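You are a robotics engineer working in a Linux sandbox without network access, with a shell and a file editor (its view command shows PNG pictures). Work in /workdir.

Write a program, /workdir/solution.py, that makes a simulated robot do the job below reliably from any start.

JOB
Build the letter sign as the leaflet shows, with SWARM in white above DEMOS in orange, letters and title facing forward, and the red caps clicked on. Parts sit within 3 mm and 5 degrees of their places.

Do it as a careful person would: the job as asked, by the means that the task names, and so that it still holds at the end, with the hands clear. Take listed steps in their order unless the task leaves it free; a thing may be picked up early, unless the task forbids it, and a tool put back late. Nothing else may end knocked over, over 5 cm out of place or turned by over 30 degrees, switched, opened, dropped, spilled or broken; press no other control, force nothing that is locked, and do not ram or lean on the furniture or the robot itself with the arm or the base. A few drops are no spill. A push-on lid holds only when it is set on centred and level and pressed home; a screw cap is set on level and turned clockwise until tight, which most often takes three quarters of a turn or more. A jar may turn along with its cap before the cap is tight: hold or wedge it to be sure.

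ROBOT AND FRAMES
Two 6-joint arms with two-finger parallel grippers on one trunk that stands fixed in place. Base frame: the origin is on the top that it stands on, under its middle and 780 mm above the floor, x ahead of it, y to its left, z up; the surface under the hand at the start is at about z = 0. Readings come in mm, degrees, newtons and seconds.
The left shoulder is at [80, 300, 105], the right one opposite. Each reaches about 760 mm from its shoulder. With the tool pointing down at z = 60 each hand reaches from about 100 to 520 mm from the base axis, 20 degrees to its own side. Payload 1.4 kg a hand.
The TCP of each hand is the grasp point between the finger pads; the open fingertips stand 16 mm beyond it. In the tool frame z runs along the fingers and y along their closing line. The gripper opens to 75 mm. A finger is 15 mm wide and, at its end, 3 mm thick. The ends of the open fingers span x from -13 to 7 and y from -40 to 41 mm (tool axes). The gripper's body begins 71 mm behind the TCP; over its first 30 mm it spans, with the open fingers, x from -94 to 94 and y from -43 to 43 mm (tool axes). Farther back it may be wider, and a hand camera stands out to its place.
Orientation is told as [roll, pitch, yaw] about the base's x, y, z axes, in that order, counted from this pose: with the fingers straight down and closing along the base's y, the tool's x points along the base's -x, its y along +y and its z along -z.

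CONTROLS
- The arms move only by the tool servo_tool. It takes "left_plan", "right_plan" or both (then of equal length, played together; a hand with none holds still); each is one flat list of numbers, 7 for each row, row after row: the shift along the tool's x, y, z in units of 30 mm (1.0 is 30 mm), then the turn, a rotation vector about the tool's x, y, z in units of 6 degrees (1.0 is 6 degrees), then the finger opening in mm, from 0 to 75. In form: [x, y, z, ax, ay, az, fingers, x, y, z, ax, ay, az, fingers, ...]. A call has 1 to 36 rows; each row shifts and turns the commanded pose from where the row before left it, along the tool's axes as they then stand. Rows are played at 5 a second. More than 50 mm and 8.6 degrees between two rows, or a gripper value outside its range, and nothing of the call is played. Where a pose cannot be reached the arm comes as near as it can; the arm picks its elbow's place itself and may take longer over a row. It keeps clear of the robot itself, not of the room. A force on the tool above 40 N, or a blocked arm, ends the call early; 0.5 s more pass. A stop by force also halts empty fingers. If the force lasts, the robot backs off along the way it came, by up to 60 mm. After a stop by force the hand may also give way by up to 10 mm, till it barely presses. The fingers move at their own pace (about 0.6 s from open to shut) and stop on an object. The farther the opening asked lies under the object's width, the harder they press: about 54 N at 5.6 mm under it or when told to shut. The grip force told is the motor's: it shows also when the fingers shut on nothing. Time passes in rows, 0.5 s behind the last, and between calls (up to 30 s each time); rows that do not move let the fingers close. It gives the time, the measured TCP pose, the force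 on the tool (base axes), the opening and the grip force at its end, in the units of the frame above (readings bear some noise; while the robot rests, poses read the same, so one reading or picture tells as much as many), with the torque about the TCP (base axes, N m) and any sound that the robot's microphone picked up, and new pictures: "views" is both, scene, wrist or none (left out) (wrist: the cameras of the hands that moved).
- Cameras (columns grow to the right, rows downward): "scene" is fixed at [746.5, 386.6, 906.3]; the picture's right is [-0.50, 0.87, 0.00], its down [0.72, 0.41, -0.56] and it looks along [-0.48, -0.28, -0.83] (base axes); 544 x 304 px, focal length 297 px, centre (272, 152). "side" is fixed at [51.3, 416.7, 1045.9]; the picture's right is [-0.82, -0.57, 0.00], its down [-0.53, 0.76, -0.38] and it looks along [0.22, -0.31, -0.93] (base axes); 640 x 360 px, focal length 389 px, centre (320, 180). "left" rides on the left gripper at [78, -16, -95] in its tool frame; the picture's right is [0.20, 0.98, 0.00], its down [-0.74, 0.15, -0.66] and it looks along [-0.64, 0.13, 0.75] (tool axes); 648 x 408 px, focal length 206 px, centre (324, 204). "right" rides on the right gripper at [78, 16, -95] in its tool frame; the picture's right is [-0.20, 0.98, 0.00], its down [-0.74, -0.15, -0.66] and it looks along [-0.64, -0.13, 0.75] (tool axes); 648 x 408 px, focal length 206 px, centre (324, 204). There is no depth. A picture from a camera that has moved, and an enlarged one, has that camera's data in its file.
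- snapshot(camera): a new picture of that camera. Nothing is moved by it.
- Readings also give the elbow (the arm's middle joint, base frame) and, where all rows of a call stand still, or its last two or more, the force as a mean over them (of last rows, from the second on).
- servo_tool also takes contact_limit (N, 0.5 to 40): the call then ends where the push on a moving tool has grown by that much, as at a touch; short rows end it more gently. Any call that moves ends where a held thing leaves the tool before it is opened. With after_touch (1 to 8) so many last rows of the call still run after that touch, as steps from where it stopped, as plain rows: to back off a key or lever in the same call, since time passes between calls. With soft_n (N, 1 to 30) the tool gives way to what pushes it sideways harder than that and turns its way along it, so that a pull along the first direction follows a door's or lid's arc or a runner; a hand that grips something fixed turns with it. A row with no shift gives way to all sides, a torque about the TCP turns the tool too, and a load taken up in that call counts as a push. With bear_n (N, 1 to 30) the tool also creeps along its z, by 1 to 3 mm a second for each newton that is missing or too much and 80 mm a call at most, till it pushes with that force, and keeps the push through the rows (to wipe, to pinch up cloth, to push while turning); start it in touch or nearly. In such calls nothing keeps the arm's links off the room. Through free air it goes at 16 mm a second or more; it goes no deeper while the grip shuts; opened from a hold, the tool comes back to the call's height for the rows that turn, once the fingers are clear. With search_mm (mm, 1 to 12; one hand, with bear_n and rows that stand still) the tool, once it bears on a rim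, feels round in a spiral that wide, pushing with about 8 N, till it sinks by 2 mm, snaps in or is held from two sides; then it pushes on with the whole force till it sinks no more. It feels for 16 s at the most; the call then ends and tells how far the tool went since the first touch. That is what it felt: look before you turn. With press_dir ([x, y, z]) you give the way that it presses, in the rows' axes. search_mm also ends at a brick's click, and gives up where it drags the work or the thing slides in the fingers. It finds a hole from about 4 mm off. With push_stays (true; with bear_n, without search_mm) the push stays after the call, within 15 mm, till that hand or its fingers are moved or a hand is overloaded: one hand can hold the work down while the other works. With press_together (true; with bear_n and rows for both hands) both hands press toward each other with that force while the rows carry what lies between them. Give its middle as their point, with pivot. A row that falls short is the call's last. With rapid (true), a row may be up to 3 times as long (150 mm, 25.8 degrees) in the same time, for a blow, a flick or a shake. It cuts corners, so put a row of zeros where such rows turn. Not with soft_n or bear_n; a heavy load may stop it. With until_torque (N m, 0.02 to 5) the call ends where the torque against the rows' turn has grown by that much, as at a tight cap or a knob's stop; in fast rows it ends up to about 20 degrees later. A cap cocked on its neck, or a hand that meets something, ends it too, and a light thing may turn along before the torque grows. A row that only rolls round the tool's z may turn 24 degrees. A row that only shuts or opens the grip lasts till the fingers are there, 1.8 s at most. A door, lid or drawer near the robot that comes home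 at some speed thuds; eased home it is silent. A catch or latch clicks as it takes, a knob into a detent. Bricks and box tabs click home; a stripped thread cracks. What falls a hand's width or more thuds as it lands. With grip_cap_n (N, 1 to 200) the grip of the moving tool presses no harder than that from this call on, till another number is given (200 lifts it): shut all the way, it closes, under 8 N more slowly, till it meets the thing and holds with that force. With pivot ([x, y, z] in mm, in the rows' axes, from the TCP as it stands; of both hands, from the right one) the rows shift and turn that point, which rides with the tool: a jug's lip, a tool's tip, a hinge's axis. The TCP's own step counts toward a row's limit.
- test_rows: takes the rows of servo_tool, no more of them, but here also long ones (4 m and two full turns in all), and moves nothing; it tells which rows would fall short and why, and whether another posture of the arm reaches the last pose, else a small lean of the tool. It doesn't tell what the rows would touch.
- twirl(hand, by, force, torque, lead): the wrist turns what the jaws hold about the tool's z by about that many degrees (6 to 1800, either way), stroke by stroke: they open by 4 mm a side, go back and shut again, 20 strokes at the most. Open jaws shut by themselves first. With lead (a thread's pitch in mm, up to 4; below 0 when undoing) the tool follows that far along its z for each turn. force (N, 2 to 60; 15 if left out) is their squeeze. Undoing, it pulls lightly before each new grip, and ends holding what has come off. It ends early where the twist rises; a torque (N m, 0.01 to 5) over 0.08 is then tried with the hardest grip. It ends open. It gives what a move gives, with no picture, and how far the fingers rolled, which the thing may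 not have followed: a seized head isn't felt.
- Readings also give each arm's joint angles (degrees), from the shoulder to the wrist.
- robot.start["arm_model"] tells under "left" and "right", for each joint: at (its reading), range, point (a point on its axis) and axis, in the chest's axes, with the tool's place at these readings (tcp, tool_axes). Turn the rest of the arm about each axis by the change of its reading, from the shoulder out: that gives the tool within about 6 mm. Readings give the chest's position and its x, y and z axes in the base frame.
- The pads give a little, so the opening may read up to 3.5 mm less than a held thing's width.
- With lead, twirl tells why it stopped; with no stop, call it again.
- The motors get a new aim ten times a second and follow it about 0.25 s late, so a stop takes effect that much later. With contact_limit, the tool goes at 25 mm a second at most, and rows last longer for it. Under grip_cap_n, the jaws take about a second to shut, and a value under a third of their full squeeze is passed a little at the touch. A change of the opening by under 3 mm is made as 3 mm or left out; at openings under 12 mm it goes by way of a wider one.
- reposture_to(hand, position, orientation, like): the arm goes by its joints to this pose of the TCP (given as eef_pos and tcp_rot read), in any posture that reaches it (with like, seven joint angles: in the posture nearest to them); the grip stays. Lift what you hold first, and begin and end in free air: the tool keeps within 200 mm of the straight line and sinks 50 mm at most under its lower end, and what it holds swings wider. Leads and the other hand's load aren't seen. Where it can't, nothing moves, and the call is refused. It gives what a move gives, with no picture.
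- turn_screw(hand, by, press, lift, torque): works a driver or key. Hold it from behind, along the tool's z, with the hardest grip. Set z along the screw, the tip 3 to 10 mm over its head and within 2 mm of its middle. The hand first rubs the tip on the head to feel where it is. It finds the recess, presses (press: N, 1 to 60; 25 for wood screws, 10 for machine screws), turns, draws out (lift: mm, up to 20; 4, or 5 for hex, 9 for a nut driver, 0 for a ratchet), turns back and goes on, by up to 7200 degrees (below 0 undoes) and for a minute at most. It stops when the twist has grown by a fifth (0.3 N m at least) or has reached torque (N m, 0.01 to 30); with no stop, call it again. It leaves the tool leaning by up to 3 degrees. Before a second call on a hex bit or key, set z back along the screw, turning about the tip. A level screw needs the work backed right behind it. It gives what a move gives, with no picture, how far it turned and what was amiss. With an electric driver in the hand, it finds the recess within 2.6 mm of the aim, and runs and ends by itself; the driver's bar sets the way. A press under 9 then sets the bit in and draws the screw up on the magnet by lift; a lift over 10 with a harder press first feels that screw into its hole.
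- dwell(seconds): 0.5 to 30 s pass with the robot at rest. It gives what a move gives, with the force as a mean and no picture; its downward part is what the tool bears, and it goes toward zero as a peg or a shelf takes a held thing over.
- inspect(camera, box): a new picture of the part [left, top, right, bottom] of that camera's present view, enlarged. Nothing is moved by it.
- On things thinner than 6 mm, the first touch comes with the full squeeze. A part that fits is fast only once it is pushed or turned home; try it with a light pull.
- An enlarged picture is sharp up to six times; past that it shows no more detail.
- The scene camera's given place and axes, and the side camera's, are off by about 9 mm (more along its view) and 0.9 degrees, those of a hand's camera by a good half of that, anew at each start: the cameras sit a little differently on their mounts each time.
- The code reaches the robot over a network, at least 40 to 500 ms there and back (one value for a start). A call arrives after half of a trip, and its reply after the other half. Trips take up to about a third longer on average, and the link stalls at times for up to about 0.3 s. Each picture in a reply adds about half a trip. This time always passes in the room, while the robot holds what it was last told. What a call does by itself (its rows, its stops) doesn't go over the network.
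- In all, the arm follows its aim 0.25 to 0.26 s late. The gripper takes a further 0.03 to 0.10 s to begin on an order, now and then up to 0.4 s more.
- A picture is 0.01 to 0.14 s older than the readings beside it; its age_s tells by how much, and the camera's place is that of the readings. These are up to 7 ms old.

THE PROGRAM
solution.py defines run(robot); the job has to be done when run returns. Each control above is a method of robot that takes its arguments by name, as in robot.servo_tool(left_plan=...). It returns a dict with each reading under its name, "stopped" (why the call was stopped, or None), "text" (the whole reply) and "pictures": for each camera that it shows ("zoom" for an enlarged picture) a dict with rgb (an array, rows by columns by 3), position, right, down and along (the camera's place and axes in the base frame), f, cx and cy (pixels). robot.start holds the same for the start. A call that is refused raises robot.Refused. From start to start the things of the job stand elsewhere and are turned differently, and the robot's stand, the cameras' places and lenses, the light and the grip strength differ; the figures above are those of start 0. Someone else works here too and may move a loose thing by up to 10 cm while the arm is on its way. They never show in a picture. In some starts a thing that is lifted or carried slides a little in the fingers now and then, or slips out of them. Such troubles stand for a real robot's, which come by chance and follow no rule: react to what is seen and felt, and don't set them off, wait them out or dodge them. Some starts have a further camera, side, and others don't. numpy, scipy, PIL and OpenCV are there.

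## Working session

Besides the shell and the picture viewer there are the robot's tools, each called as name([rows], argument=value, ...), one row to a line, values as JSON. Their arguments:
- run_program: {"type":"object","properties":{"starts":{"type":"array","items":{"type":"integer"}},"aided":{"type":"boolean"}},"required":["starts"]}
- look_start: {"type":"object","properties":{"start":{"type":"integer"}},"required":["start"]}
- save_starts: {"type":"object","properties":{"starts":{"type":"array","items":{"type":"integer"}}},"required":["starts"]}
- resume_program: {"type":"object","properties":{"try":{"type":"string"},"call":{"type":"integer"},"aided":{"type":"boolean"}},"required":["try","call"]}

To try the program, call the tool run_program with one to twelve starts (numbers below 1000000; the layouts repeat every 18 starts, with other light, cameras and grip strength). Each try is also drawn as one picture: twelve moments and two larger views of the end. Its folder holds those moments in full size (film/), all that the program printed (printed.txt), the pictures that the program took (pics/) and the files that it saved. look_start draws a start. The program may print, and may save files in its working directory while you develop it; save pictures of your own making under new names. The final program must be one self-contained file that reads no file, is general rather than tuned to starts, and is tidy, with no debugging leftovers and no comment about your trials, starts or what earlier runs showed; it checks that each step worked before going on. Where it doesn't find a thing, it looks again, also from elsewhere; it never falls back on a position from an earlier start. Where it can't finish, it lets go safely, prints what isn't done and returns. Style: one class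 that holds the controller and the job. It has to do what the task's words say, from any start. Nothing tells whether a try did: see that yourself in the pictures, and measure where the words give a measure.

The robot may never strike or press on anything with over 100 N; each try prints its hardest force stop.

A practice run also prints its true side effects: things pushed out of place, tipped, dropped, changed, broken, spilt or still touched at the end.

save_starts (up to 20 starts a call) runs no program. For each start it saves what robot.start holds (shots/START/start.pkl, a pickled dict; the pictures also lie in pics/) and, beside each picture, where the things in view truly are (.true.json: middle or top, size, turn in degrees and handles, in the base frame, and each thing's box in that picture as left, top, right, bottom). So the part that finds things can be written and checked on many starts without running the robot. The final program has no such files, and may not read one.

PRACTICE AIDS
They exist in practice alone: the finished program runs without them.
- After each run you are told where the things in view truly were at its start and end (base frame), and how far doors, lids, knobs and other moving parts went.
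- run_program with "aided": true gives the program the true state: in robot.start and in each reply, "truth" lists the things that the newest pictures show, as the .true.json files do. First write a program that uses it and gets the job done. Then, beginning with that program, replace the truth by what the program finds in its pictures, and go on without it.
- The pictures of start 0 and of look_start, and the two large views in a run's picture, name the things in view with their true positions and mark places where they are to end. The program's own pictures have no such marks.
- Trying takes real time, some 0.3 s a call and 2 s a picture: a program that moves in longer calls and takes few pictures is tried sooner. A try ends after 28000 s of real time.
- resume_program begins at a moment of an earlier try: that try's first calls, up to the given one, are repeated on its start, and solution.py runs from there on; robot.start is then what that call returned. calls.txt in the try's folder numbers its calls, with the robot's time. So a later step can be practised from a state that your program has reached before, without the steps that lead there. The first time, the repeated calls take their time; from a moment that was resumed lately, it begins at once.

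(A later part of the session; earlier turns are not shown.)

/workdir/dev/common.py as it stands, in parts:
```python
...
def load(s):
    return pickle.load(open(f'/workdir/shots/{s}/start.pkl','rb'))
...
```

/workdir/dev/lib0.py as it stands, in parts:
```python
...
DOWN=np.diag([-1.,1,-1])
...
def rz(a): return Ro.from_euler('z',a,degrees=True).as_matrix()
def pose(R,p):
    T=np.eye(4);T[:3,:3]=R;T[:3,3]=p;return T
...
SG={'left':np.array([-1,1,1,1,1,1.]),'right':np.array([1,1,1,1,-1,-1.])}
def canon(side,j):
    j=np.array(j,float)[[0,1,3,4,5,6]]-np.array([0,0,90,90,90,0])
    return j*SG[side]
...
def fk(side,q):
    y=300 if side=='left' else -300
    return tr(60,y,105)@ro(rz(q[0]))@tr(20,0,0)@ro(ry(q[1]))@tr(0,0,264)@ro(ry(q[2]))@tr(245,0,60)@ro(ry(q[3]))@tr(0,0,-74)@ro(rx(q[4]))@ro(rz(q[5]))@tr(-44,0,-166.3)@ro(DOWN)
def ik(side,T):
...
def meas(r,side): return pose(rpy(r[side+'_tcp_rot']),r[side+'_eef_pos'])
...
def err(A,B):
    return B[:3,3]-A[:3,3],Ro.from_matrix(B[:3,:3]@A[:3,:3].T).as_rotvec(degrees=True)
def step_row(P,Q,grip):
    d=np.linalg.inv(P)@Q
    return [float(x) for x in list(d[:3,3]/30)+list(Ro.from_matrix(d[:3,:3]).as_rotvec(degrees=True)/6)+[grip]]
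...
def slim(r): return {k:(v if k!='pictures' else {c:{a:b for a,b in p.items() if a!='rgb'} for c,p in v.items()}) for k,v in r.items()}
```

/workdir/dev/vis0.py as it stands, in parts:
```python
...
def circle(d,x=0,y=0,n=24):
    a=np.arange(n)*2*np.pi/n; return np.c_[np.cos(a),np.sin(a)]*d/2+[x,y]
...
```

View /workdir/v/a.png

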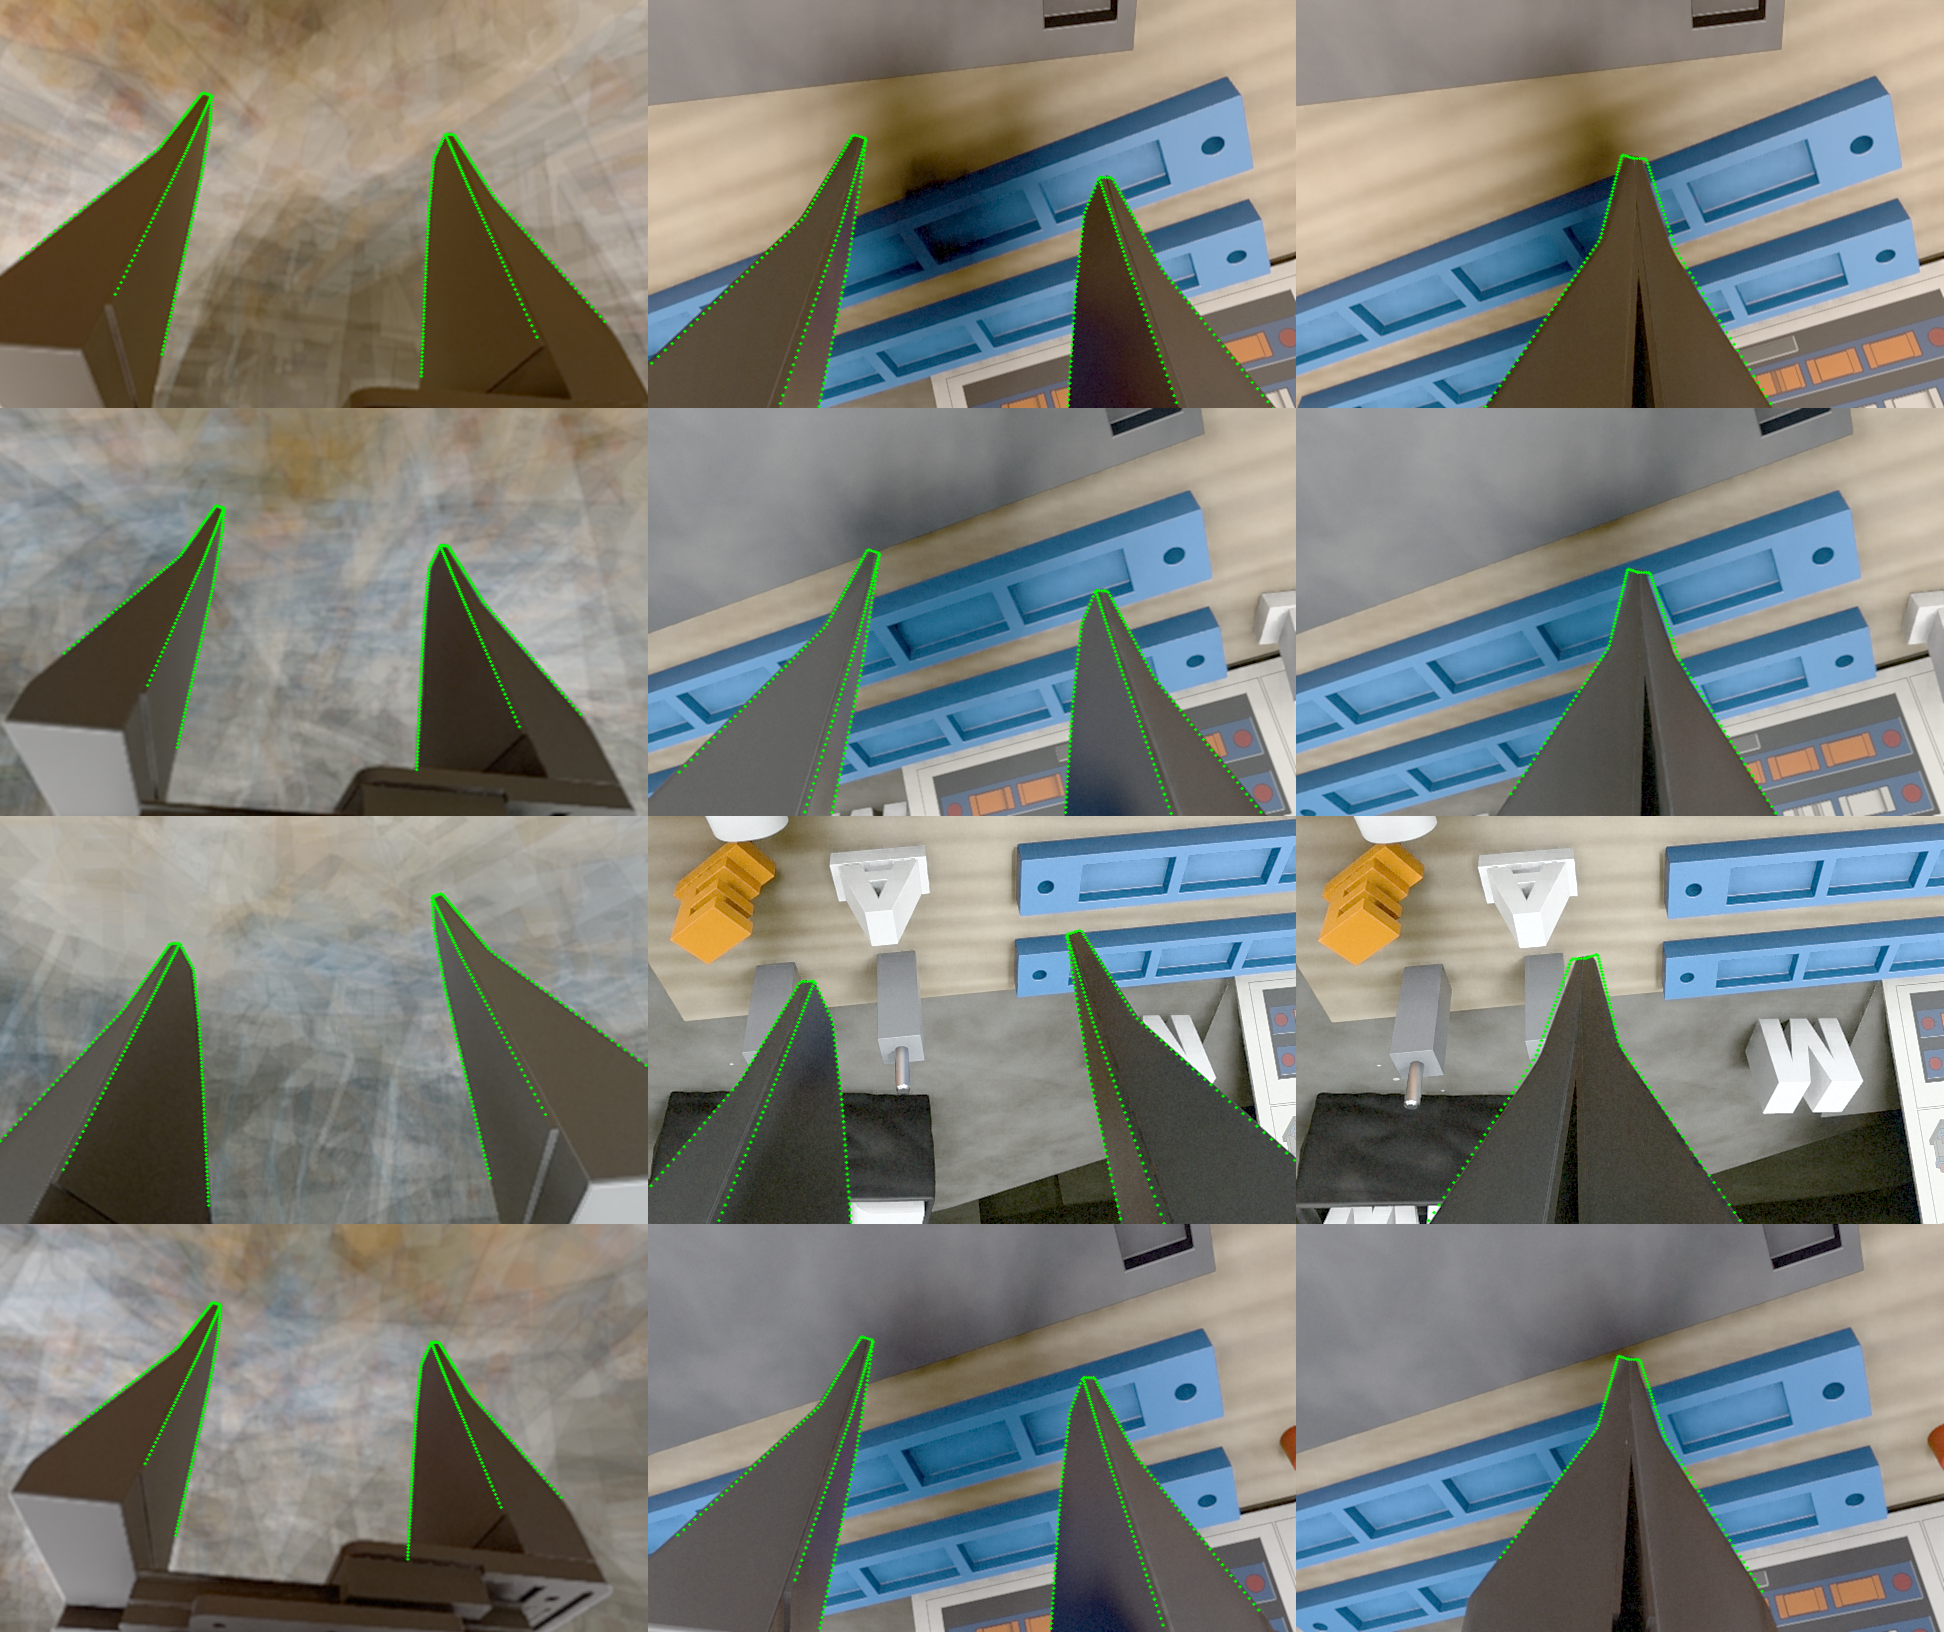

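```bash
cd /workdir/dev
cat > e4.py <<'EOF'
def run(robot):
    rng=np.random.default_rng(1)
    Q={s:ik(s,meas(robot.start,s)) for s in SG};log=[]
    def play(paths,tag):
        kw={}
        for s in SG:
            rs=[]
            for q in paths[s]: rs+=step_row(fk(s,Q[s]),fk(s,q),75);Q[s]=q
            kw[s+'_plan']=rs
        r=robot.servo_tool(**kw);log.append((tag,dict(Q),slim(r)));return r
    G={'left':ik('left',pose(rz(-10)@DOWN,[330,230,125])),'right':ik('right',pose(rz(20)@DOWN,[260,-160,125]))}
    play({s:[Q[s]+(G[s]-Q[s])*i/14 for i in range(1,15)] for s in SG},'go')
    sg=np.array([1,-1,1,-1,1,1.])
    for d,n in((.12,22),(-.12,32),(.3,14),(-.3,14)):
        for i in range(n): play({s:[Q[s]+d*sg] for s in SG},'stair')
    for i in range(3): r=robot.dwell(seconds=2);log.append(('dwell',dict(Q),slim(r)))
    band=np.array([.45,.85,.65,.75,.75,.5])
    for hp,n,a0,a1 in((1,12,2.5,.5),(2,8,1.8,.6),(1,24,2.5,.5),(3,8,1.6,.6)):
        for rep in range(5):
            T={s:G[s]+rng.normal(size=6)*1.2 for s in SG}
            play({s:[(Q[s]+T[s])/2,T[s]] for s in SG},'go')
            play({s:[T[s]+band*a*(-1)**i for i,a in enumerate(np.linspace(a0,a1,n)) for _ in range(hp)]+[T[s]] for s in SG},'dither%d_%d'%(hp,n))
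    pickle.dump(log,open('log.pkl','wb'));print(log[5][2]['text'])
EOF
cat lib0.py e4.py > ../solution.py
```

```text
(no output)
```

run_program(starts=[3,7], aided=true)

```text
start 3: the program crashed; ended at 85 s after 88 calls; force stops 0; side effects: none; picture: runs/006_start3/film.png
truly, at the start (base frame, mm): sign base middle [281.0, 82.0, 28.0], turned -90.0 degrees; title block middle [214.0, -131.0, 20.0], turned 25.0 degrees; letter rail middle [394.0, 82.0, 14.0], turned -90.0 degrees; letter rail middle [463.0, 82.0, 14.0], turned -90.0 degrees; square riser middle [457.0, -168.0, 55.0], turned -90.0 degrees; square riser middle [457.0, -243.0, 55.0], turned -90.0 degrees; sign letter s middle [254.0, -193.0, 32.0], turned -170.0 degrees; sign letter w middle [317.0, 412.0, 32.0], turned -90.0 degrees; sign letter a middle [340.0, -218.0, 32.0], turned -134.0 degrees; sign letter r middle [252.0, 327.0, 32.0], turned -90.0 degrees; sign letter m middle [382.0, 412.0, 32.0], turned -90.0 degrees; sign letter d middle [317.0, 327.0, 32.0], turned -90.0 degrees; sign letter e middle [252.0, -253.0, 32.0], turned -90.0 degrees; sign letter m middle [217.0, 401.0, 32.0], turned -137.0 degrees; sign letter o middle [401.0, -245.0, 32.0], turned -97.0 degrees; sign letter s middle [382.0, 327.0, 32.0], turned -90.0 degrees
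truly, at the end (base frame, mm): sign base middle [281.0, 82.0, 28.0], turned -90.0 degrees; title block middle [214.0, -131.0, 20.0], turned 25.0 degrees; letter rail middle [394.0, 82.0, 14.0], turned -90.0 degrees; letter rail middle [463.0, 82.0, 14.0], turned -90.0 degrees; square riser middle [457.0, -168.0, 55.0], turned -90.0 degrees; square riser middle [457.0, -243.0, 55.0], turned -90.0 degrees; sign letter s middle [254.0, -193.0, 32.0], turned -170.0 degrees; sign letter w middle [317.0, 412.0, 32.0], turned -90.0 degrees; sign letter a middle [340.0, -218.0, 32.0], turned -134.0 degrees; sign letter r middle [252.0, 327.0, 32.0], turned -90.0 degrees; sign letter m middle [382.0, 412.0, 32.0], turned -90.0 degrees; sign letter d middle [317.0, 327.0, 32.0], turned -90.0 degrees; sign letter e middle [252.0, -253.0, 32.0], turned -90.0 degrees; sign letter m middle [217.0, 401.0, 32.0], turned -137.0 degrees; sign letter o middle [401.0, -245.0, 32.0], turned -97.0 degrees; sign letter s middle [382.0, 327.0, 32.0], turned -90.0 degrees
Traceback (most recent call last):
  File "solution.py", line 79, in run
    play({s:[T[s]+band*a*(-1)**i for i,a in enumerate(np.linspace(a0,a1,n)) for _ in range(hp)]+[T[s]] for s in SG},'dither%d_%d'%(hp,n))
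    ~~~~^^^^^^^^^^^^^^^^^^^^^^^^^^^^^^^^^^^^^^^^^^^^^^^^^^^^^^^^^^^^^^^^^^^^^^^^^^^^^^^^^^^^^^^^^^^^^^^^^^^^^^^^^^^^^^^^^^^^^^^^^^^^^^^^^
  File "solution.py", line 67, in play
    r=robot.servo_tool(**kw);log.append((tag,dict(Q),slim(r)));return r
Refused: row 2 steps farther than a row can; nothing moved

start 7: the program crashed; ended at 76 s after 88 calls; force stops 0; side effects: none; picture: runs/006_start7/film.png
truly, at the start (base frame, mm): sign base middle [281.0, 82.0, 28.0], turned -90.0 degrees; title block middle [440.0, -204.0, 20.0], turned 7.0 degrees; letter rail middle [394.0, 82.0, 14.0], turned -90.0 degrees; letter rail middle [463.0, 82.0, 14.0], turned -90.0 degrees; square riser middle [457.0, -168.0, 55.0], turned -90.0 degrees; square riser middle [457.0, -243.0, 55.0], turned -90.0 degrees; sign letter s middle [367.0, -159.0, 32.0], turned -163.0 degrees; sign letter w middle [317.0, 412.0, 32.0], turned -90.0 degrees; sign letter a middle [309.0, -237.0, 32.0], turned 145.0 degrees; sign letter r middle [253.0, 313.0, 32.0], turned 32.0 degrees; sign letter m middle [375.0, 393.0, 32.0], turned -68.0 degrees; sign letter d middle [317.0, 327.0, 32.0], turned -90.0 degrees; sign letter e middle [232.0, -242.0, 32.0], turned 116.0 degrees; sign letter m middle [226.0, 377.0, 32.0], turned 35.0 degrees; sign letter o middle [390.0, -254.0, 32.0], turned 167.0 degrees; sign letter s middle [382.0, 327.0, 32.0], turned -90.0 degrees
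truly, at the end (base frame, mm): sign base middle [281.0, 82.0, 28.0], turned -90.0 degrees; title block middle [440.0, -204.0, 20.0], turned 7.0 degrees; letter rail middle [394.0, 82.0, 14.0], turned -90.0 degrees; letter rail middle [463.0, 82.0, 14.0], turned -90.0 degrees; square riser middle [457.0, -168.0, 55.0], turned -90.0 degrees; square riser middle [457.0, -243.0, 55.0], turned -90.0 degrees; sign letter s middle [367.0, -159.0, 32.0], turned -163.0 degrees; sign letter w middle [317.0, 412.0, 32.0], turned -90.0 degrees; sign letter a middle [309.0, -237.0, 32.0], turned 145.0 degrees; sign letter r middle [253.0, 313.0, 32.0], turned 32.0 degrees; sign letter m middle [375.0, 393.0, 32.0], turned -68.0 degrees; sign letter d middle [317.0, 327.0, 32.0], turned -90.0 degrees; sign letter e middle [232.0, -242.0, 32.0], turned 116.0 degrees; sign letter m middle [226.0, 377.0, 32.0], turned 35.0 degrees; sign letter o middle [390.0, -254.0, 32.0], turned 167.0 degrees; sign letter s middle [382.0, 327.0, 32.0], turned -90.0 degrees
Traceback (most recent call last):
  File "solution.py", line 79, in run
    play({s:[T[s]+band*a*(-1)**i for i,a in enumerate(np.linspace(a0,a1,n)) for _ in range(hp)]+[T[s]] for s in SG},'dither%d_%d'%(hp,n))
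    ~~~~^^^^^^^^^^^^^^^^^^^^^^^^^^^^^^^^^^^^^^^^^^^^^^^^^^^^^^^^^^^^^^^^^^^^^^^^^^^^^^^^^^^^^^^^^^^^^^^^^^^^^^^^^^^^^^^^^^^^^^^^^^^^^^^^^
  File "solution.py", line 67, in play
    r=robot.servo_tool(**kw);log.append((tag,dict(Q),slim(r)));return r
Refused: row 2 steps farther than a row can; nothing moved
```

```bash
cd /workdir/dev; python3 - <<'EOF'
s=open('e4.py').read()
s=s.replace("r=robot.servo_tool(**kw);log.append((tag,dict(Q),slim(r)));return r","r=robot.servo_tool(rapid='dither' in tag,**kw);log.append((tag,dict(Q),slim(r)));pickle.dump(log,open('log.pkl','wb'));return r")
s=s.replace("(1,12,2.5,.5)","(1,12,2.2,.5)").replace("(1,24,2.5,.5)","(1,24,2.2,.5)")
open('e4.py','w').write(s)
EOF
cat lib0.py e4.py > ../solution.py
```

```text
(no output)
```

run_program(starts=[3,7], aided=true)

```text
start 3: the program ran to its end; ended at 200 s after 126 calls; force stops 0; side effects: none; picture: runs/007_start3/film.png
truly, at the start (base frame, mm): sign base middle [281.0, 82.0, 28.0], turned -90.0 degrees; title block middle [214.0, -131.0, 20.0], turned 25.0 degrees; letter rail middle [394.0, 82.0, 14.0], turned -90.0 degrees; letter rail middle [463.0, 82.0, 14.0], turned -90.0 degrees; square riser middle [457.0, -168.0, 55.0], turned -90.0 degrees; square riser middle [457.0, -243.0, 55.0], turned -90.0 degrees; sign letter s middle [254.0, -193.0, 32.0], turned -170.0 degrees; sign letter w middle [317.0, 412.0, 32.0], turned -90.0 degrees; sign letter a middle [340.0, -218.0, 32.0], turned -134.0 degrees; sign letter r middle [252.0, 327.0, 32.0], turned -90.0 degrees; sign letter m middle [382.0, 412.0, 32.0], turned -90.0 degrees; sign letter d middle [317.0, 327.0, 32.0], turned -90.0 degrees; sign letter e middle [252.0, -253.0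, 32.0], turned -90.0 degrees; sign letter m middle [217.0, 401.0, 32.0], turned -137.0 degrees; sign letter o middle [401.0, -245.0, 32.0], turned -97.0 degrees; sign letter s middle [382.0, 327.0, 32.0], turned -90.0 degrees
truly, at the end (base frame, mm): sign base middle [281.0, 82.0, 28.0], turned -90.0 degrees; title block middle [214.0, -131.0, 20.0], turned 25.0 degrees; letter rail middle [394.0, 82.0, 14.0], turned -90.0 degrees; letter rail middle [463.0, 82.0, 14.0], turned -90.0 degrees; square riser middle [457.0, -168.0, 55.0], turned -90.0 degrees; square riser middle [457.0, -243.0, 55.0], turned -90.0 degrees; sign letter s middle [254.0, -193.0, 32.0], turned -170.0 degrees; sign letter w middle [317.0, 412.0, 32.0], turned -90.0 degrees; sign letter a middle [340.0, -218.0, 32.0], turned -134.0 degrees; sign letter r middle [252.0, 327.0, 32.0], turned -90.0 degrees; sign letter m middle [382.0, 412.0, 32.0], turned -90.0 degrees; sign letter d middle [317.0, 327.0, 32.0], turned -90.0 degrees; sign letter e middle [252.0, -253.0, 32.0], turned -90.0 degrees; sign letter m middle [217.0, 401.0, 32.0], turned -137.0 degrees; sign letter o middle [401.0, -245.0, 32.0], turned -97.0 degrees; sign letter s middle [382.0, 327.0, 32.0], turned -90.0 degrees
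time: 7.9
left_eef_pos: [329.1, 232.4, 123.3]
left_tcp_rot: [0.2, 0.6, -9.1]
left_force: [1.3, -0.3, 0.1]
left_moment: [0.02, 0.05, -0.01]
left_opening: 74.9
left_finger_force: 0.1
left_joint angles: [13.5, 11.3, 0.0, 92.6, 76.7, 90.2, 4.5]
left_elbow: [130.0, 283.1, 364.0]
right_eef_pos: [257.6, -158.2, 123.6]
right_tcp_rot: [0.8, 0.2, 20.7]
right_force: [-0.1, 0.0, -0.3]
right_moment: [0.0, -0.02, 0.01]
right_opening: 74.9
right_finger_force: 0.1
right_joint angles: [33.0, 3.1, 0.0, 101.8, 75.2, 89.2, 12.2]
right_elbow: [89.0, -281.2, 369.1]
left joints allow a turn about the tool's z of: [130.0, -120.0]
right joints allow a turn about the tool's z of: [110.0, -140.0]
chest position: [-0.1, -0.2, 105.0]
chest axes: [[1.0, 0.0, 0.0], [0.0, 1.0, 0.0], [0.0, 0.0, 1.0]]

start 7: the program ran to its end; ended at 188 s after 126 calls; force stops 0; side effects: none; picture: runs/007_start7/film.png
truly, at the start (base frame, mm): sign base middle [281.0, 82.0, 28.0], turned -90.0 degrees; title block middle [440.0, -204.0, 20.0], turned 7.0 degrees; letter rail middle [394.0, 82.0, 14.0], turned -90.0 degrees; letter rail middle [463.0, 82.0, 14.0], turned -90.0 degrees; square riser middle [457.0, -168.0, 55.0], turned -90.0 degrees; square riser middle [457.0, -243.0, 55.0], turned -90.0 degrees; sign letter s middle [367.0, -159.0, 32.0], turned -163.0 degrees; sign letter w middle [317.0, 412.0, 32.0], turned -90.0 degrees; sign letter a middle [309.0, -237.0, 32.0], turned 145.0 degrees; sign letter r middle [253.0, 313.0, 32.0], turned 32.0 degrees; sign letter m middle [375.0, 393.0, 32.0], turned -68.0 degrees; sign letter d middle [317.0, 327.0, 32.0], turned -90.0 degrees; sign letter e middle [232.0, -242.0, 32.0], turned 116.0 degrees; sign letter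 m middle [226.0, 377.0, 32.0], turned 35.0 degrees; sign letter o middle [390.0, -254.0, 32.0], turned 167.0 degrees; sign letter s middle [382.0, 327.0, 32.0], turned -90.0 degrees
truly, at the end (base frame, mm): sign base middle [281.0, 82.0, 28.0], turned -90.0 degrees; title block middle [440.0, -204.0, 20.0], turned 7.0 degrees; letter rail middle [394.0, 82.0, 14.0], turned -90.0 degrees; letter rail middle [463.0, 82.0, 14.0], turned -90.0 degrees; square riser middle [457.0, -168.0, 55.0], turned -90.0 degrees; square riser middle [457.0, -243.0, 55.0], turned -90.0 degrees; sign letter s middle [367.0, -159.0, 32.0], turned -163.0 degrees; sign letter w middle [317.0, 412.0, 32.0], turned -90.0 degrees; sign letter a middle [309.0, -237.0, 32.0], turned 145.0 degrees; sign letter r middle [253.0, 313.0, 32.0], turned 32.0 degrees; sign letter m middle [375.0, 393.0, 32.0], turned -68.0 degrees; sign letter d middle [317.0, 327.0, 32.0], turned -90.0 degrees; sign letter e middle [232.0, -242.0, 32.0], turned 116.0 degrees; sign letter m middle [226.0, 377.0, 32.0], turned 35.0 degrees; sign letter o middle [390.0, -254.0, 32.0], turned 167.0 degrees; sign letter s middle [382.0, 327.0, 32.0], turned -90.0 degrees
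time: 7.2
left_eef_pos: [330.7, 231.7, 123.9]
left_tcp_rot: [-0.1, 0.1, -9.4]
left_force: [2.2, -0.7, 1.4]
left_moment: [0.0, 0.06, 0.0]
left_opening: 75.0
left_finger_force: 0.0
left_joint angles: [13.5, 11.2, 0.0, 92.5, 76.4, 89.9, 4.0]
left_elbow: [128.8, 282.9, 363.9]
right_eef_pos: [257.3, -157.9, 124.5]
right_tcp_rot: [0.4, 0.1, 21.0]
right_force: [1.3, 0.2, 1.4]
right_moment: [0.0, 0.04, 0.0]
right_opening: 75.0
right_finger_force: 0.1
right_joint angles: [33.3, 3.0, 0.0, 101.6, 75.4, 89.6, 12.3]
right_elbow: [88.0, -281.0, 369.1]
left joints allow a turn about the tool's z of: [130.0, -120.0]
right joints allow a turn about the tool's z of: [110.0, -140.0]
chest position: [0.1, -0.1, 105.1]
chest axes: [[1.0, 0.0, 0.0], [0.0, 1.0, 0.0], [0.0, 0.0, 1.0]]
```

```bash
cd /workdir/dev; cat > plot.py <<'EOF'
import numpy as np, cv2
COL=[(255,0,0),(0,150,0),(0,0,255),(200,120,0),(160,0,200),(0,160,160),(0,0,0),(120,120,120)]
def panel(series,title='',w=480,h=300,ylim=None,dots=True):
    im=np.full((h,w,3),255,'u1');xs=np.concatenate([np.ravel(s[0]) for s in series]);ys=np.concatenate([np.ravel(s[1]) for s in series])
    x0,x1=xs.min(),xs.max()+1e-9;y0,y1=ylim or (ys.min(),ys.max()+1e-9)
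    f=lambda x,y:np.c_[40+(np.asarray(x)-x0)/(x1-x0)*(w-50),h-20-(np.asarray(y)-y0)/(y1-y0)*(h-40)].round().astype('i4')
    def ticks(a,b):
        st=10**np.floor(np.log10((b-a)/4));st*=[m for m in(1,2,5,10) if (b-a)/st/m<9][0];return np.arange(np.ceil(a/st),b/st)*st
    for t in ticks(y0,y1): p=f([x0,x1],[t,t]);cv2.line(im,p[0],p[1],(220,220,220) if abs(t)>1e-9 else (130,130,130));cv2.putText(im,'%g'%round(t,4),(2,int(p[0,1])+4),0,.35,(0,0,0))
    for t in ticks(x0,x1): p=f([t,t],[y0,y1]);cv2.line(im,p[0],p[1],(220,220,220));cv2.putText(im,'%g'%round(t,4),(int(p[0,0])-8,h-5),0,.35,(0,0,0))
    for i,s in enumerate(series):
        p=f(s[0],s[1])
        if len(s)<3: cv2.polylines(im,[p],False,COL[i%8],1,cv2.LINE_AA)
        if dots:
            for a in p: cv2.circle(im,a,2,COL[i%8],-1)
    cv2.putText(im,title,(45,14),0,.45,(0,0,0));return im
def sheet(ps,cols,out='/workdir/v/a.png'):
    while len(ps)%cols: ps.append(np.full_like(ps[0],255))
    cv2.imwrite(out,np.vstack([np.hstack(ps[i:i+cols]) for i in range(0,len(ps),cols)])[...,::-1])
EOF
cat > a1.py <<'EOF'
from lib0 import *
from plot import *
ps=[]
L={n:pickle.load(open(f'../runs/007_start{n}/log.pkl','rb')) for n in(3,7)}
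for j in range(6):
    ser=[]
    for n in L:
        for s in SG:
            e=[l for l in L[n] if l[0] in('stair','dwell')];qc=np.array([l[1][s] for l in e]);q=np.array([(ik(s,meas(l[2],s))+canon(s,l[2][s+'_joint angles']))/2 for l in e])
            ser.append((np.arange(len(e)),(q-qc[0])[:,j]))
    ser.append((np.arange(len(e)),(qc-qc[0])[:,j]))
    ps.append(panel(ser,'j%d'%(j+1),640,420))
sheet(ps,3)
for n in L:
    for s in SG:
        print(n,s)
        for tag in sorted({l[0] for l in L[n] if 'dither' in l[0]}):
            e=[l for l in L[n] if l[0]==tag];d=np.array([ik(s,meas(l[2],s))-l[1][s] for l in e]);p=np.array([meas(l[2],s)[:3,3]-fk(s,l[1][s])[:3,3] for l in e])
            print('  ',tag,d.mean(0),d.std(0),p.mean(0),p.std(0))
EOF
python3 a1.py
```

```text
3 left
   dither1_12 [ 0.14  0.18  0.01  0.32 -0.01 -0.08] [0.04 0.16 0.2  0.1  0.05 0.13] [-1.13  1.03 -0.62] [0.71 0.2  0.82]
   dither1_24 [ 0.05 -0.01  0.11  0.1  -0.02 -0.05] [0.15 0.15 0.17 0.1  0.11 0.1 ] [-0.8   0.41 -0.28] [0.43 0.57 0.6 ]
   dither2_8 [ 0.03  0.12  0.04 -0.05 -0.01 -0.03] [0.05 0.12 0.22 0.22 0.12 0.09] [ 0.15  0.12 -0.73] [0.4  0.5  0.63]
   dither3_8 [ 0.08  0.04  0.02  0.07 -0.04  0.01] [0.15 0.12 0.22 0.11 0.07 0.13] [-0.32  0.37 -0.2 ] [0.79 0.7  0.63]
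3 right
   dither1_12 [ 0.04  0.14  0.18 -0.07 -0.04 -0.15] [0.06 0.1  0.12 0.07 0.06 0.14] [-0.43 -0.08 -1.26] [0.48 0.3  0.35]
   dither1_24 [ 0.13  0.12  0.19 -0.14  0.01 -0.11] [0.14 0.09 0.19 0.11 0.09 0.12] [-0.52  0.49 -1.26] [0.33 0.83 0.73]
   dither2_8 [ 0.07  0.09  0.15 -0.07  0.02 -0.19] [0.15 0.13 0.11 0.07 0.09 0.11] [-0.49  0.24 -0.92] [0.6  0.45 0.89]
   dither3_8 [ 0.07  0.09  0.23 -0.25  0.07 -0.13] [0.06 0.17 0.17 0.14 0.08 0.07] [-0.2   0.56 -1.34] [0.96 0.41 0.5 ]
7 left
   dither1_12 [ 0.07  0.08 -0.11  0.14  0.01 -0.25] [0.05 0.24 0.21 0.15 0.05 0.09] [-0.01  0.57  0.16] [0.91 0.2  0.7 ]
   dither1_24 [ 0.2   0.02  0.03  0.15 -0.01 -0.29] [0.1  0.1  0.19 0.18 0.12 0.08] [-0.42  1.33 -0.1 ] [0.82 0.43 0.68]
   dither2_8 [-0.05  0.19 -0.22  0.19  0.08 -0.04] [0.13 0.27 0.1  0.11 0.14 0.15] [ 0.17 -0.04  0.07] [0.23 1.07 1.44]
   dither3_8 [ 0.08  0.29 -0.25  0.06  0.01 -0.14] [0.05 0.18 0.39 0.21 0.06 0.07] [ 0.98  0.29 -0.34] [1.26 0.23 0.87]
7 right
   dither1_12 [ 0.   -0.08  0.27 -0.18 -0.06 -0.04] [0.15 0.18 0.22 0.17 0.05 0.14] [-0.23 -0.32 -0.82] [0.84 0.6  0.82]
   dither1_24 [ 0.07 -0.02  0.32 -0.19  0.   -0.05] [0.13 0.23 0.23 0.19 0.1  0.12] [-0.68 -0.01 -1.24] [0.45 1.02 0.94]
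   dither2_8 [ 0.06 -0.14  0.44 -0.39 -0.11 -0.02] [0.08 0.2  0.26 0.12 0.06 0.13] [-0.23 -0.22 -1.34] [0.76 0.61 0.81]
   dither3_8 [ 0.26 -0.06  0.36 -0.33 -0.14 -0.22] [0.13 0.23 0.19 0.25 0.07 0.15] [-0.62  0.68 -1.32] [0.54 0.88 0.85]
```

View /workdir/v/a.png

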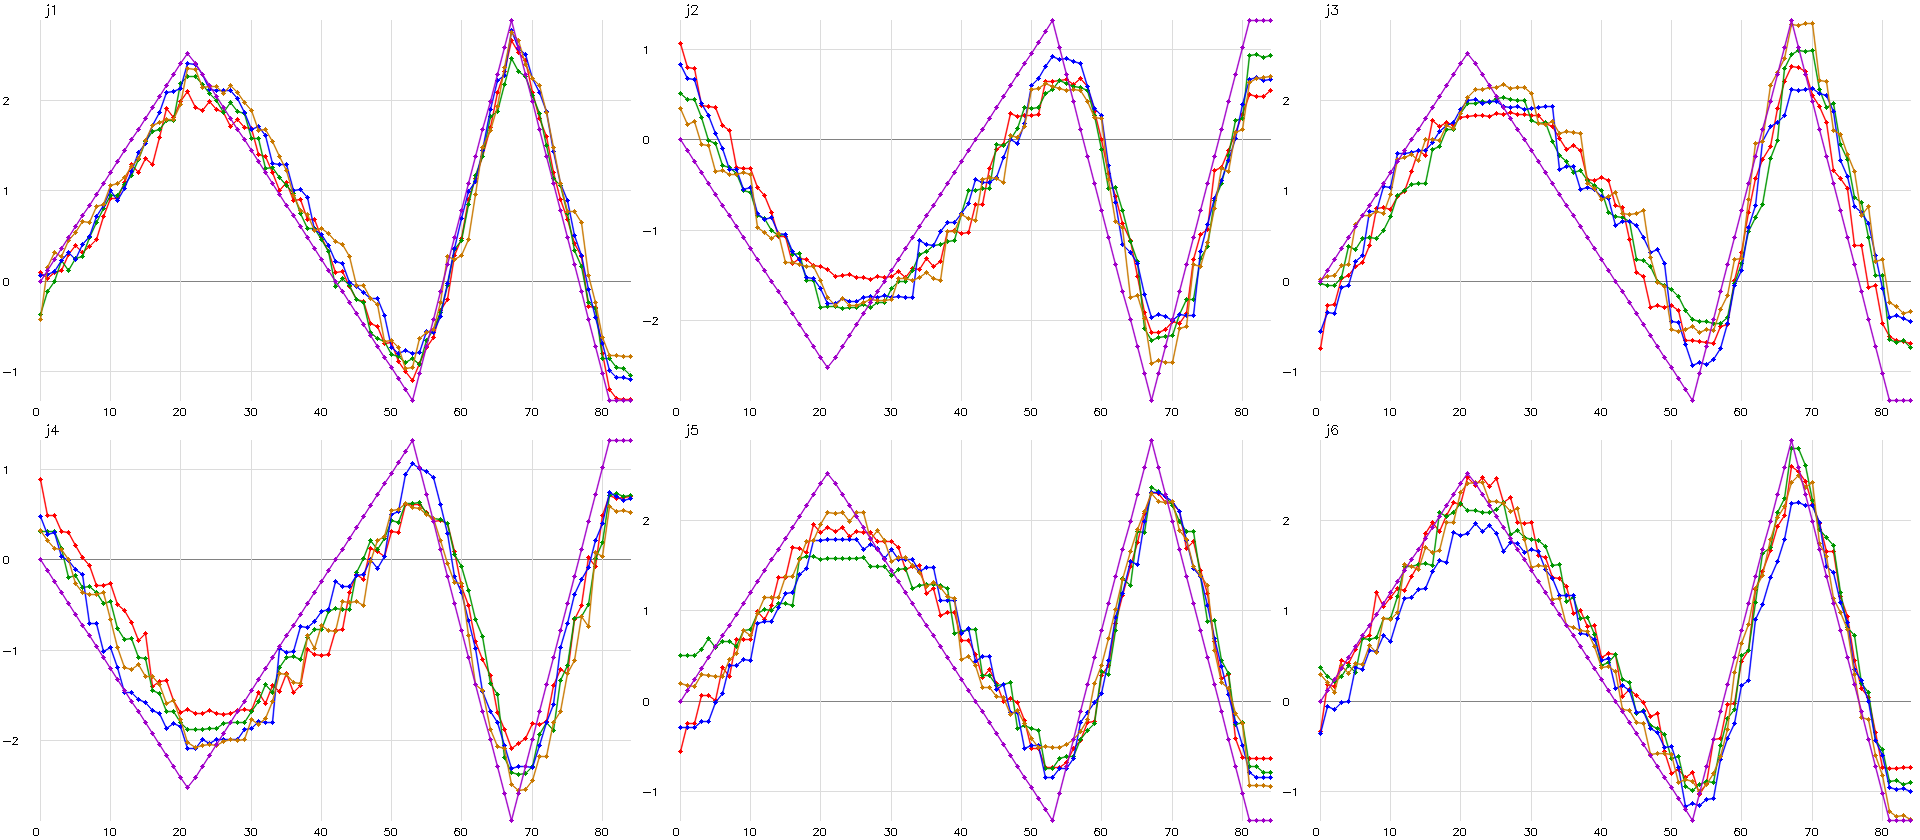

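```bash
cd /workdir/dev; cat > a2.py <<'EOF'
from lib0 import *
from plot import *
L={n:pickle.load(open(f'../runs/007_start{n}/log.pkl','rb')) for n in(3,7)}
def jac(s,q):
    T=fk(s,q);J=[]
    for j in range(6):
        e=err(T,fk(s,q+np.eye(6)[j]*.01));J.append(np.r_[e[0]/1000/np.radians(.01),e[1]/.01])
    return np.array(J).T
ps=[]
for n in L:
    for s in SG:
        e=L[n];qc=np.array([l[1][s] for l in e]);qj=np.array([canon(s,l[2][s+'_joint angles']) for l in e]);qm=np.array([ik(s,meas(l[2],s)) for l in e])
        d=np.array([np.r_[err(fk(s,a),meas(l[2],s))] for a,l in zip(qj,e)])
        print(n,s,'tcp-fk(j)',d.mean(0),d.std(0),' q diff',(qm-qj).std(0))
        tau=np.array([jac(s,q).T@np.r_[l[2][s+'_force'],l[2][s+'_moment']] for q,l in zip(qj,e)])
        for name,q in(('j',qj),('m',qm)):
            print('   ',name,[('%.0f'%(np.polyfit(np.radians(q-qc)[:,j],tau[:,j],1)[0]),'%.2f'%np.corrcoef((q-qc)[:,j],tau[:,j])[0,1]) for j in range(6)])
        if n==3 and s=='left':
            for j in range(6): ps.append(panel([(np.arange(len(e))[:90],x[:90,j]) for x in(qj-qc,qm-qc,np.degrees(tau)/[80,80,80,10,10,10])],'j%d'%(j+1),640,400))
sheet(ps,3)
print([ (l[2]['left_eef_pos'],l[2]['left_joint angles']) for l in L[3] if l[0]=='dwell'])
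EOF
python3 a2.py
```

```text
3 left tcp-fk(j) [-0.02 -0.03  0.03 -0.01  0.01 -0.  ] [0.2  0.19 0.2  0.04 0.05 0.05]  q diff [0.04 0.04 0.05 0.05 0.04 0.04]
    j [('13', '0.34'), ('-6', '-0.35'), ('38', '0.71'), ('-17', '-0.61'), ('6', '0.41'), ('-1', '-0.12')]
    m [('13', '0.34'), ('-6', '-0.36'), ('39', '0.70'), ('-17', '-0.61'), ('6', '0.41'), ('-1', '-0.12')]
3 right tcp-fk(j) [-0.01 -0.   -0.02 -0.    0.    0.  ] [0.21 0.19 0.19 0.05 0.05 0.05]  q diff [0.04 0.05 0.06 0.04 0.04 0.04]
    j [('12', '0.39'), ('-7', '-0.42'), ('30', '0.73'), ('-16', '-0.57'), ('3', '0.22'), ('2', '0.32')]
    m [('12', '0.36'), ('-7', '-0.42'), ('31', '0.73'), ('-16', '-0.58'), ('3', '0.22'), ('2', '0.31')]
7 left tcp-fk(j) [-0.    0.02  0.06 -0.    0.   -0.  ] [0.18 0.21 0.19 0.04 0.05 0.05]  q diff [0.04 0.05 0.05 0.05 0.04 0.05]
    j [('16', '0.46'), ('-9', '-0.49'), ('33', '0.71'), ('-21', '-0.49'), ('5', '0.45'), ('1', '0.12')]
    m [('16', '0.46'), ('-9', '-0.49'), ('32', '0.70'), ('-20', '-0.47'), ('5', '0.44'), ('1', '0.12')]
7 right tcp-fk(j) [ 0.03 -0.01  0.02 -0.    0.    0.  ] [0.19 0.19 0.17 0.05 0.06 0.05]  q diff [0.04 0.05 0.05 0.05 0.04 0.05]
    j [('12', '0.41'), ('-7', '-0.44'), ('38', '0.78'), ('-16', '-0.57'), ('7', '0.44'), ('2', '0.20')]
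    m [('12', '0.43'), ('-7', '-0.42'), ('37', '0.76'), ('-16', '-0.56'), ('7', '0.44'), ('1', '0.18')]
[([328.3, 223.5, 125.7], [15.1, 11.4, 0.0, 91.9, 77.1, 89.5, 3.3]), ([328.3, 223.4, 125.8], [15.1, 11.4, 0.0, 91.9, 77.1, 89.5, 3.3]), ([328.4, 223.3, 125.8], [15.1, 11.5, 0.0, 91.9, 77.1, 89.5, 3.3])]
```

View /workdir/v/a.png

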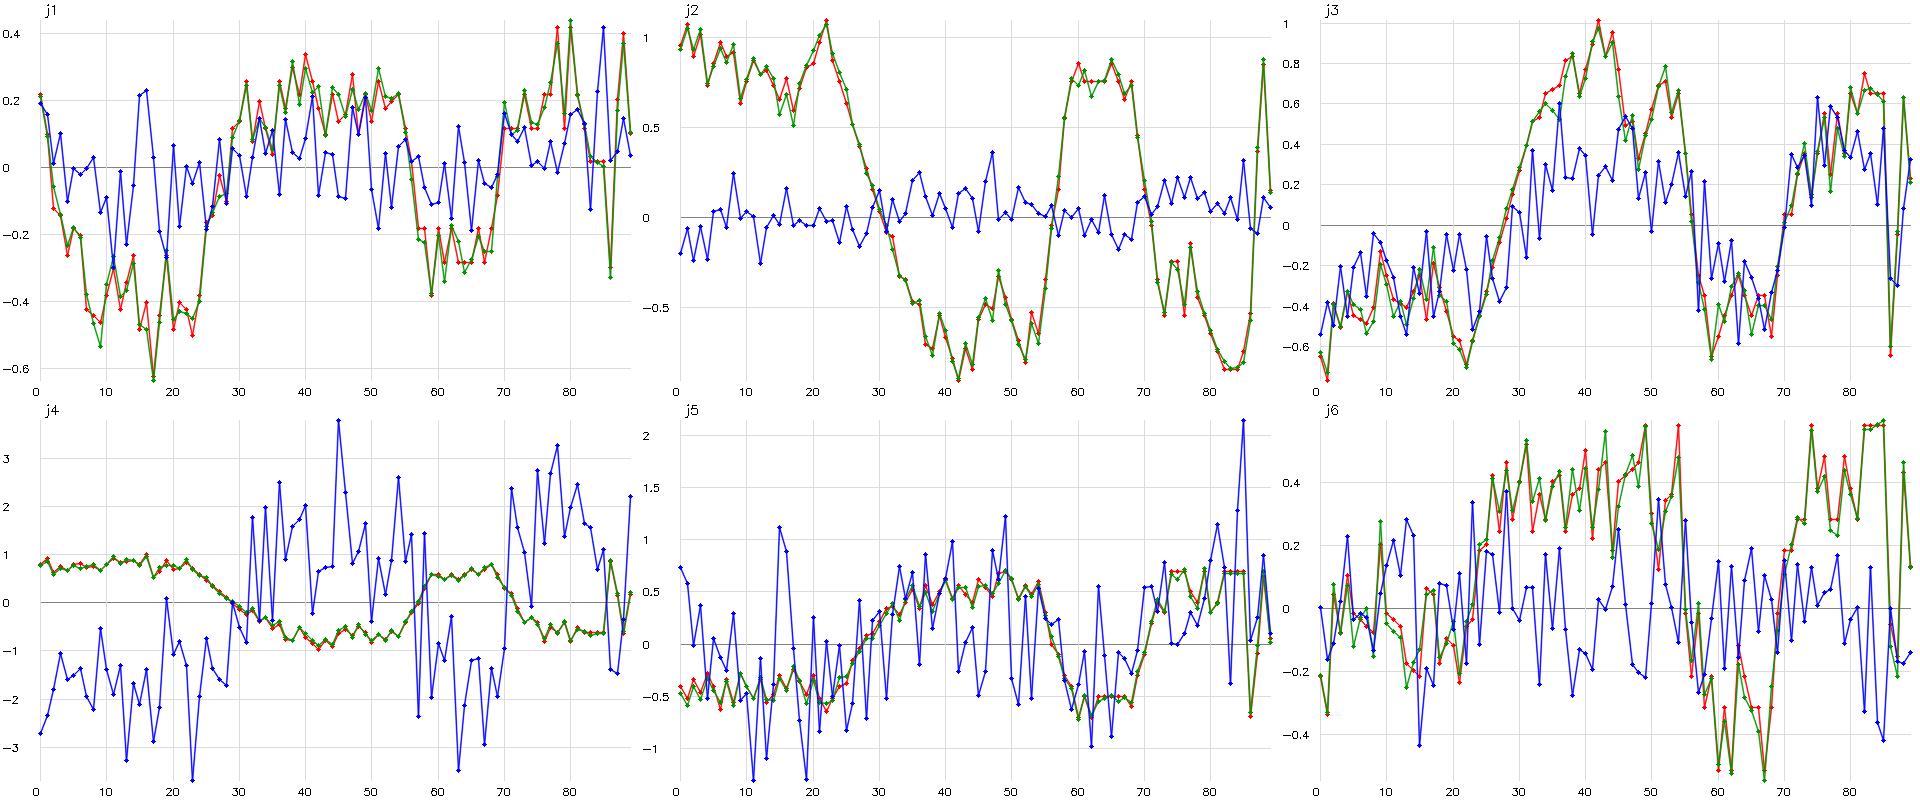

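```bash
cd /workdir/dev; cat > e5.py <<'EOF'
def run(robot):
    rng=np.random.default_rng(1)
    Q={s:ik(s,meas(robot.start,s)) for s in SG};log=[];N=dict(Q);grip=[0]
    def play(paths,tag,extra=None,**kw):
        for s in paths:
            rs=[]
            for q in paths[s]: rs+=step_row(fk(s,Q[s]),fk(s,q),grip[0]);Q[s]=q
            kw[s+'_plan']=rs
        before=dict(N);r=robot.servo_tool(**kw)
        for s in SG: N[s]=(ik(s,meas(r,s))+canon(s,r[s+'_joint angles']))/2
        log.append((tag,dict(Q),before,dict(N),extra,slim(r)));pickle.dump(log,open('log.pkl','wb'));return r
    G={'left':ik('left',pose(rz(-10)@DOWN,[330,230,125])),'right':ik('right',pose(rz(20)@DOWN,[260,-160,125]))}
    play({s:[Q[s]+(G[s]-Q[s])*i/14 for i in range(1,15)] for s in SG},'go')
    band=np.array([.3,.72,.55,.68,.52,.32])
    for rep in range(120):
        D={s:rng.uniform(.1,1,6)**2*1.2*np.where(rng.random(6)<.7,np.sign(G[s]-N[s]),rng.choice([-1,1],6))*(rng.random(6)<.6) for s in SG}
        mode=rep%3
        u={s:N[s]+D[s]+band*np.sign(D[s]) for s in SG}
        play({s:([u[s]] if mode==0 else [u[s],u[s],N[s]+D[s]] if mode==1 else [u[s]+.5*band*np.sign(D[s]),N[s]+D[s]]) for s in SG},'nudge%d'%mode,D)
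    b=[t for t in robot.start['truth'] if t['name']=='sign base'][0]['centre']
    s='left'
    for yaw,dy in((0,100),(-80,20)):
        T=pose(rz(yaw)@DOWN,[b[0]+10,b[1]+dy,70]);q=ik(s,T)
        play({s:[Q[s]+(q-Q[s])*i/16 for i in range(1,17)]},'go')
        for z in list(range(58,8,-4))+list(range(14,60,8)):
            T[2,3]=z;r=play({s:[ik(s,T)]*3},'press',z)
            if r['stopped']: print(r['text'])
        T[2,3]=70;play({s:[ik(s,T)]*2},'go')
    T[2,3]=10;q=ik(s,T);r=play({s:[Q[s]+(q-Q[s])*i/6 for i in range(1,7)]},'touch',contact_limit=6);print(r['stopped'],r['text'][:300])
    rs=[0,0,-1,0,0,0,0]+[0]*14;r=robot.servo_tool(left_plan=rs);print(r['left_eef_pos'],r['left_tcp_rot'])
EOF
cat lib0.py e5.py > ../solution.py
```

```text
(no output)
```

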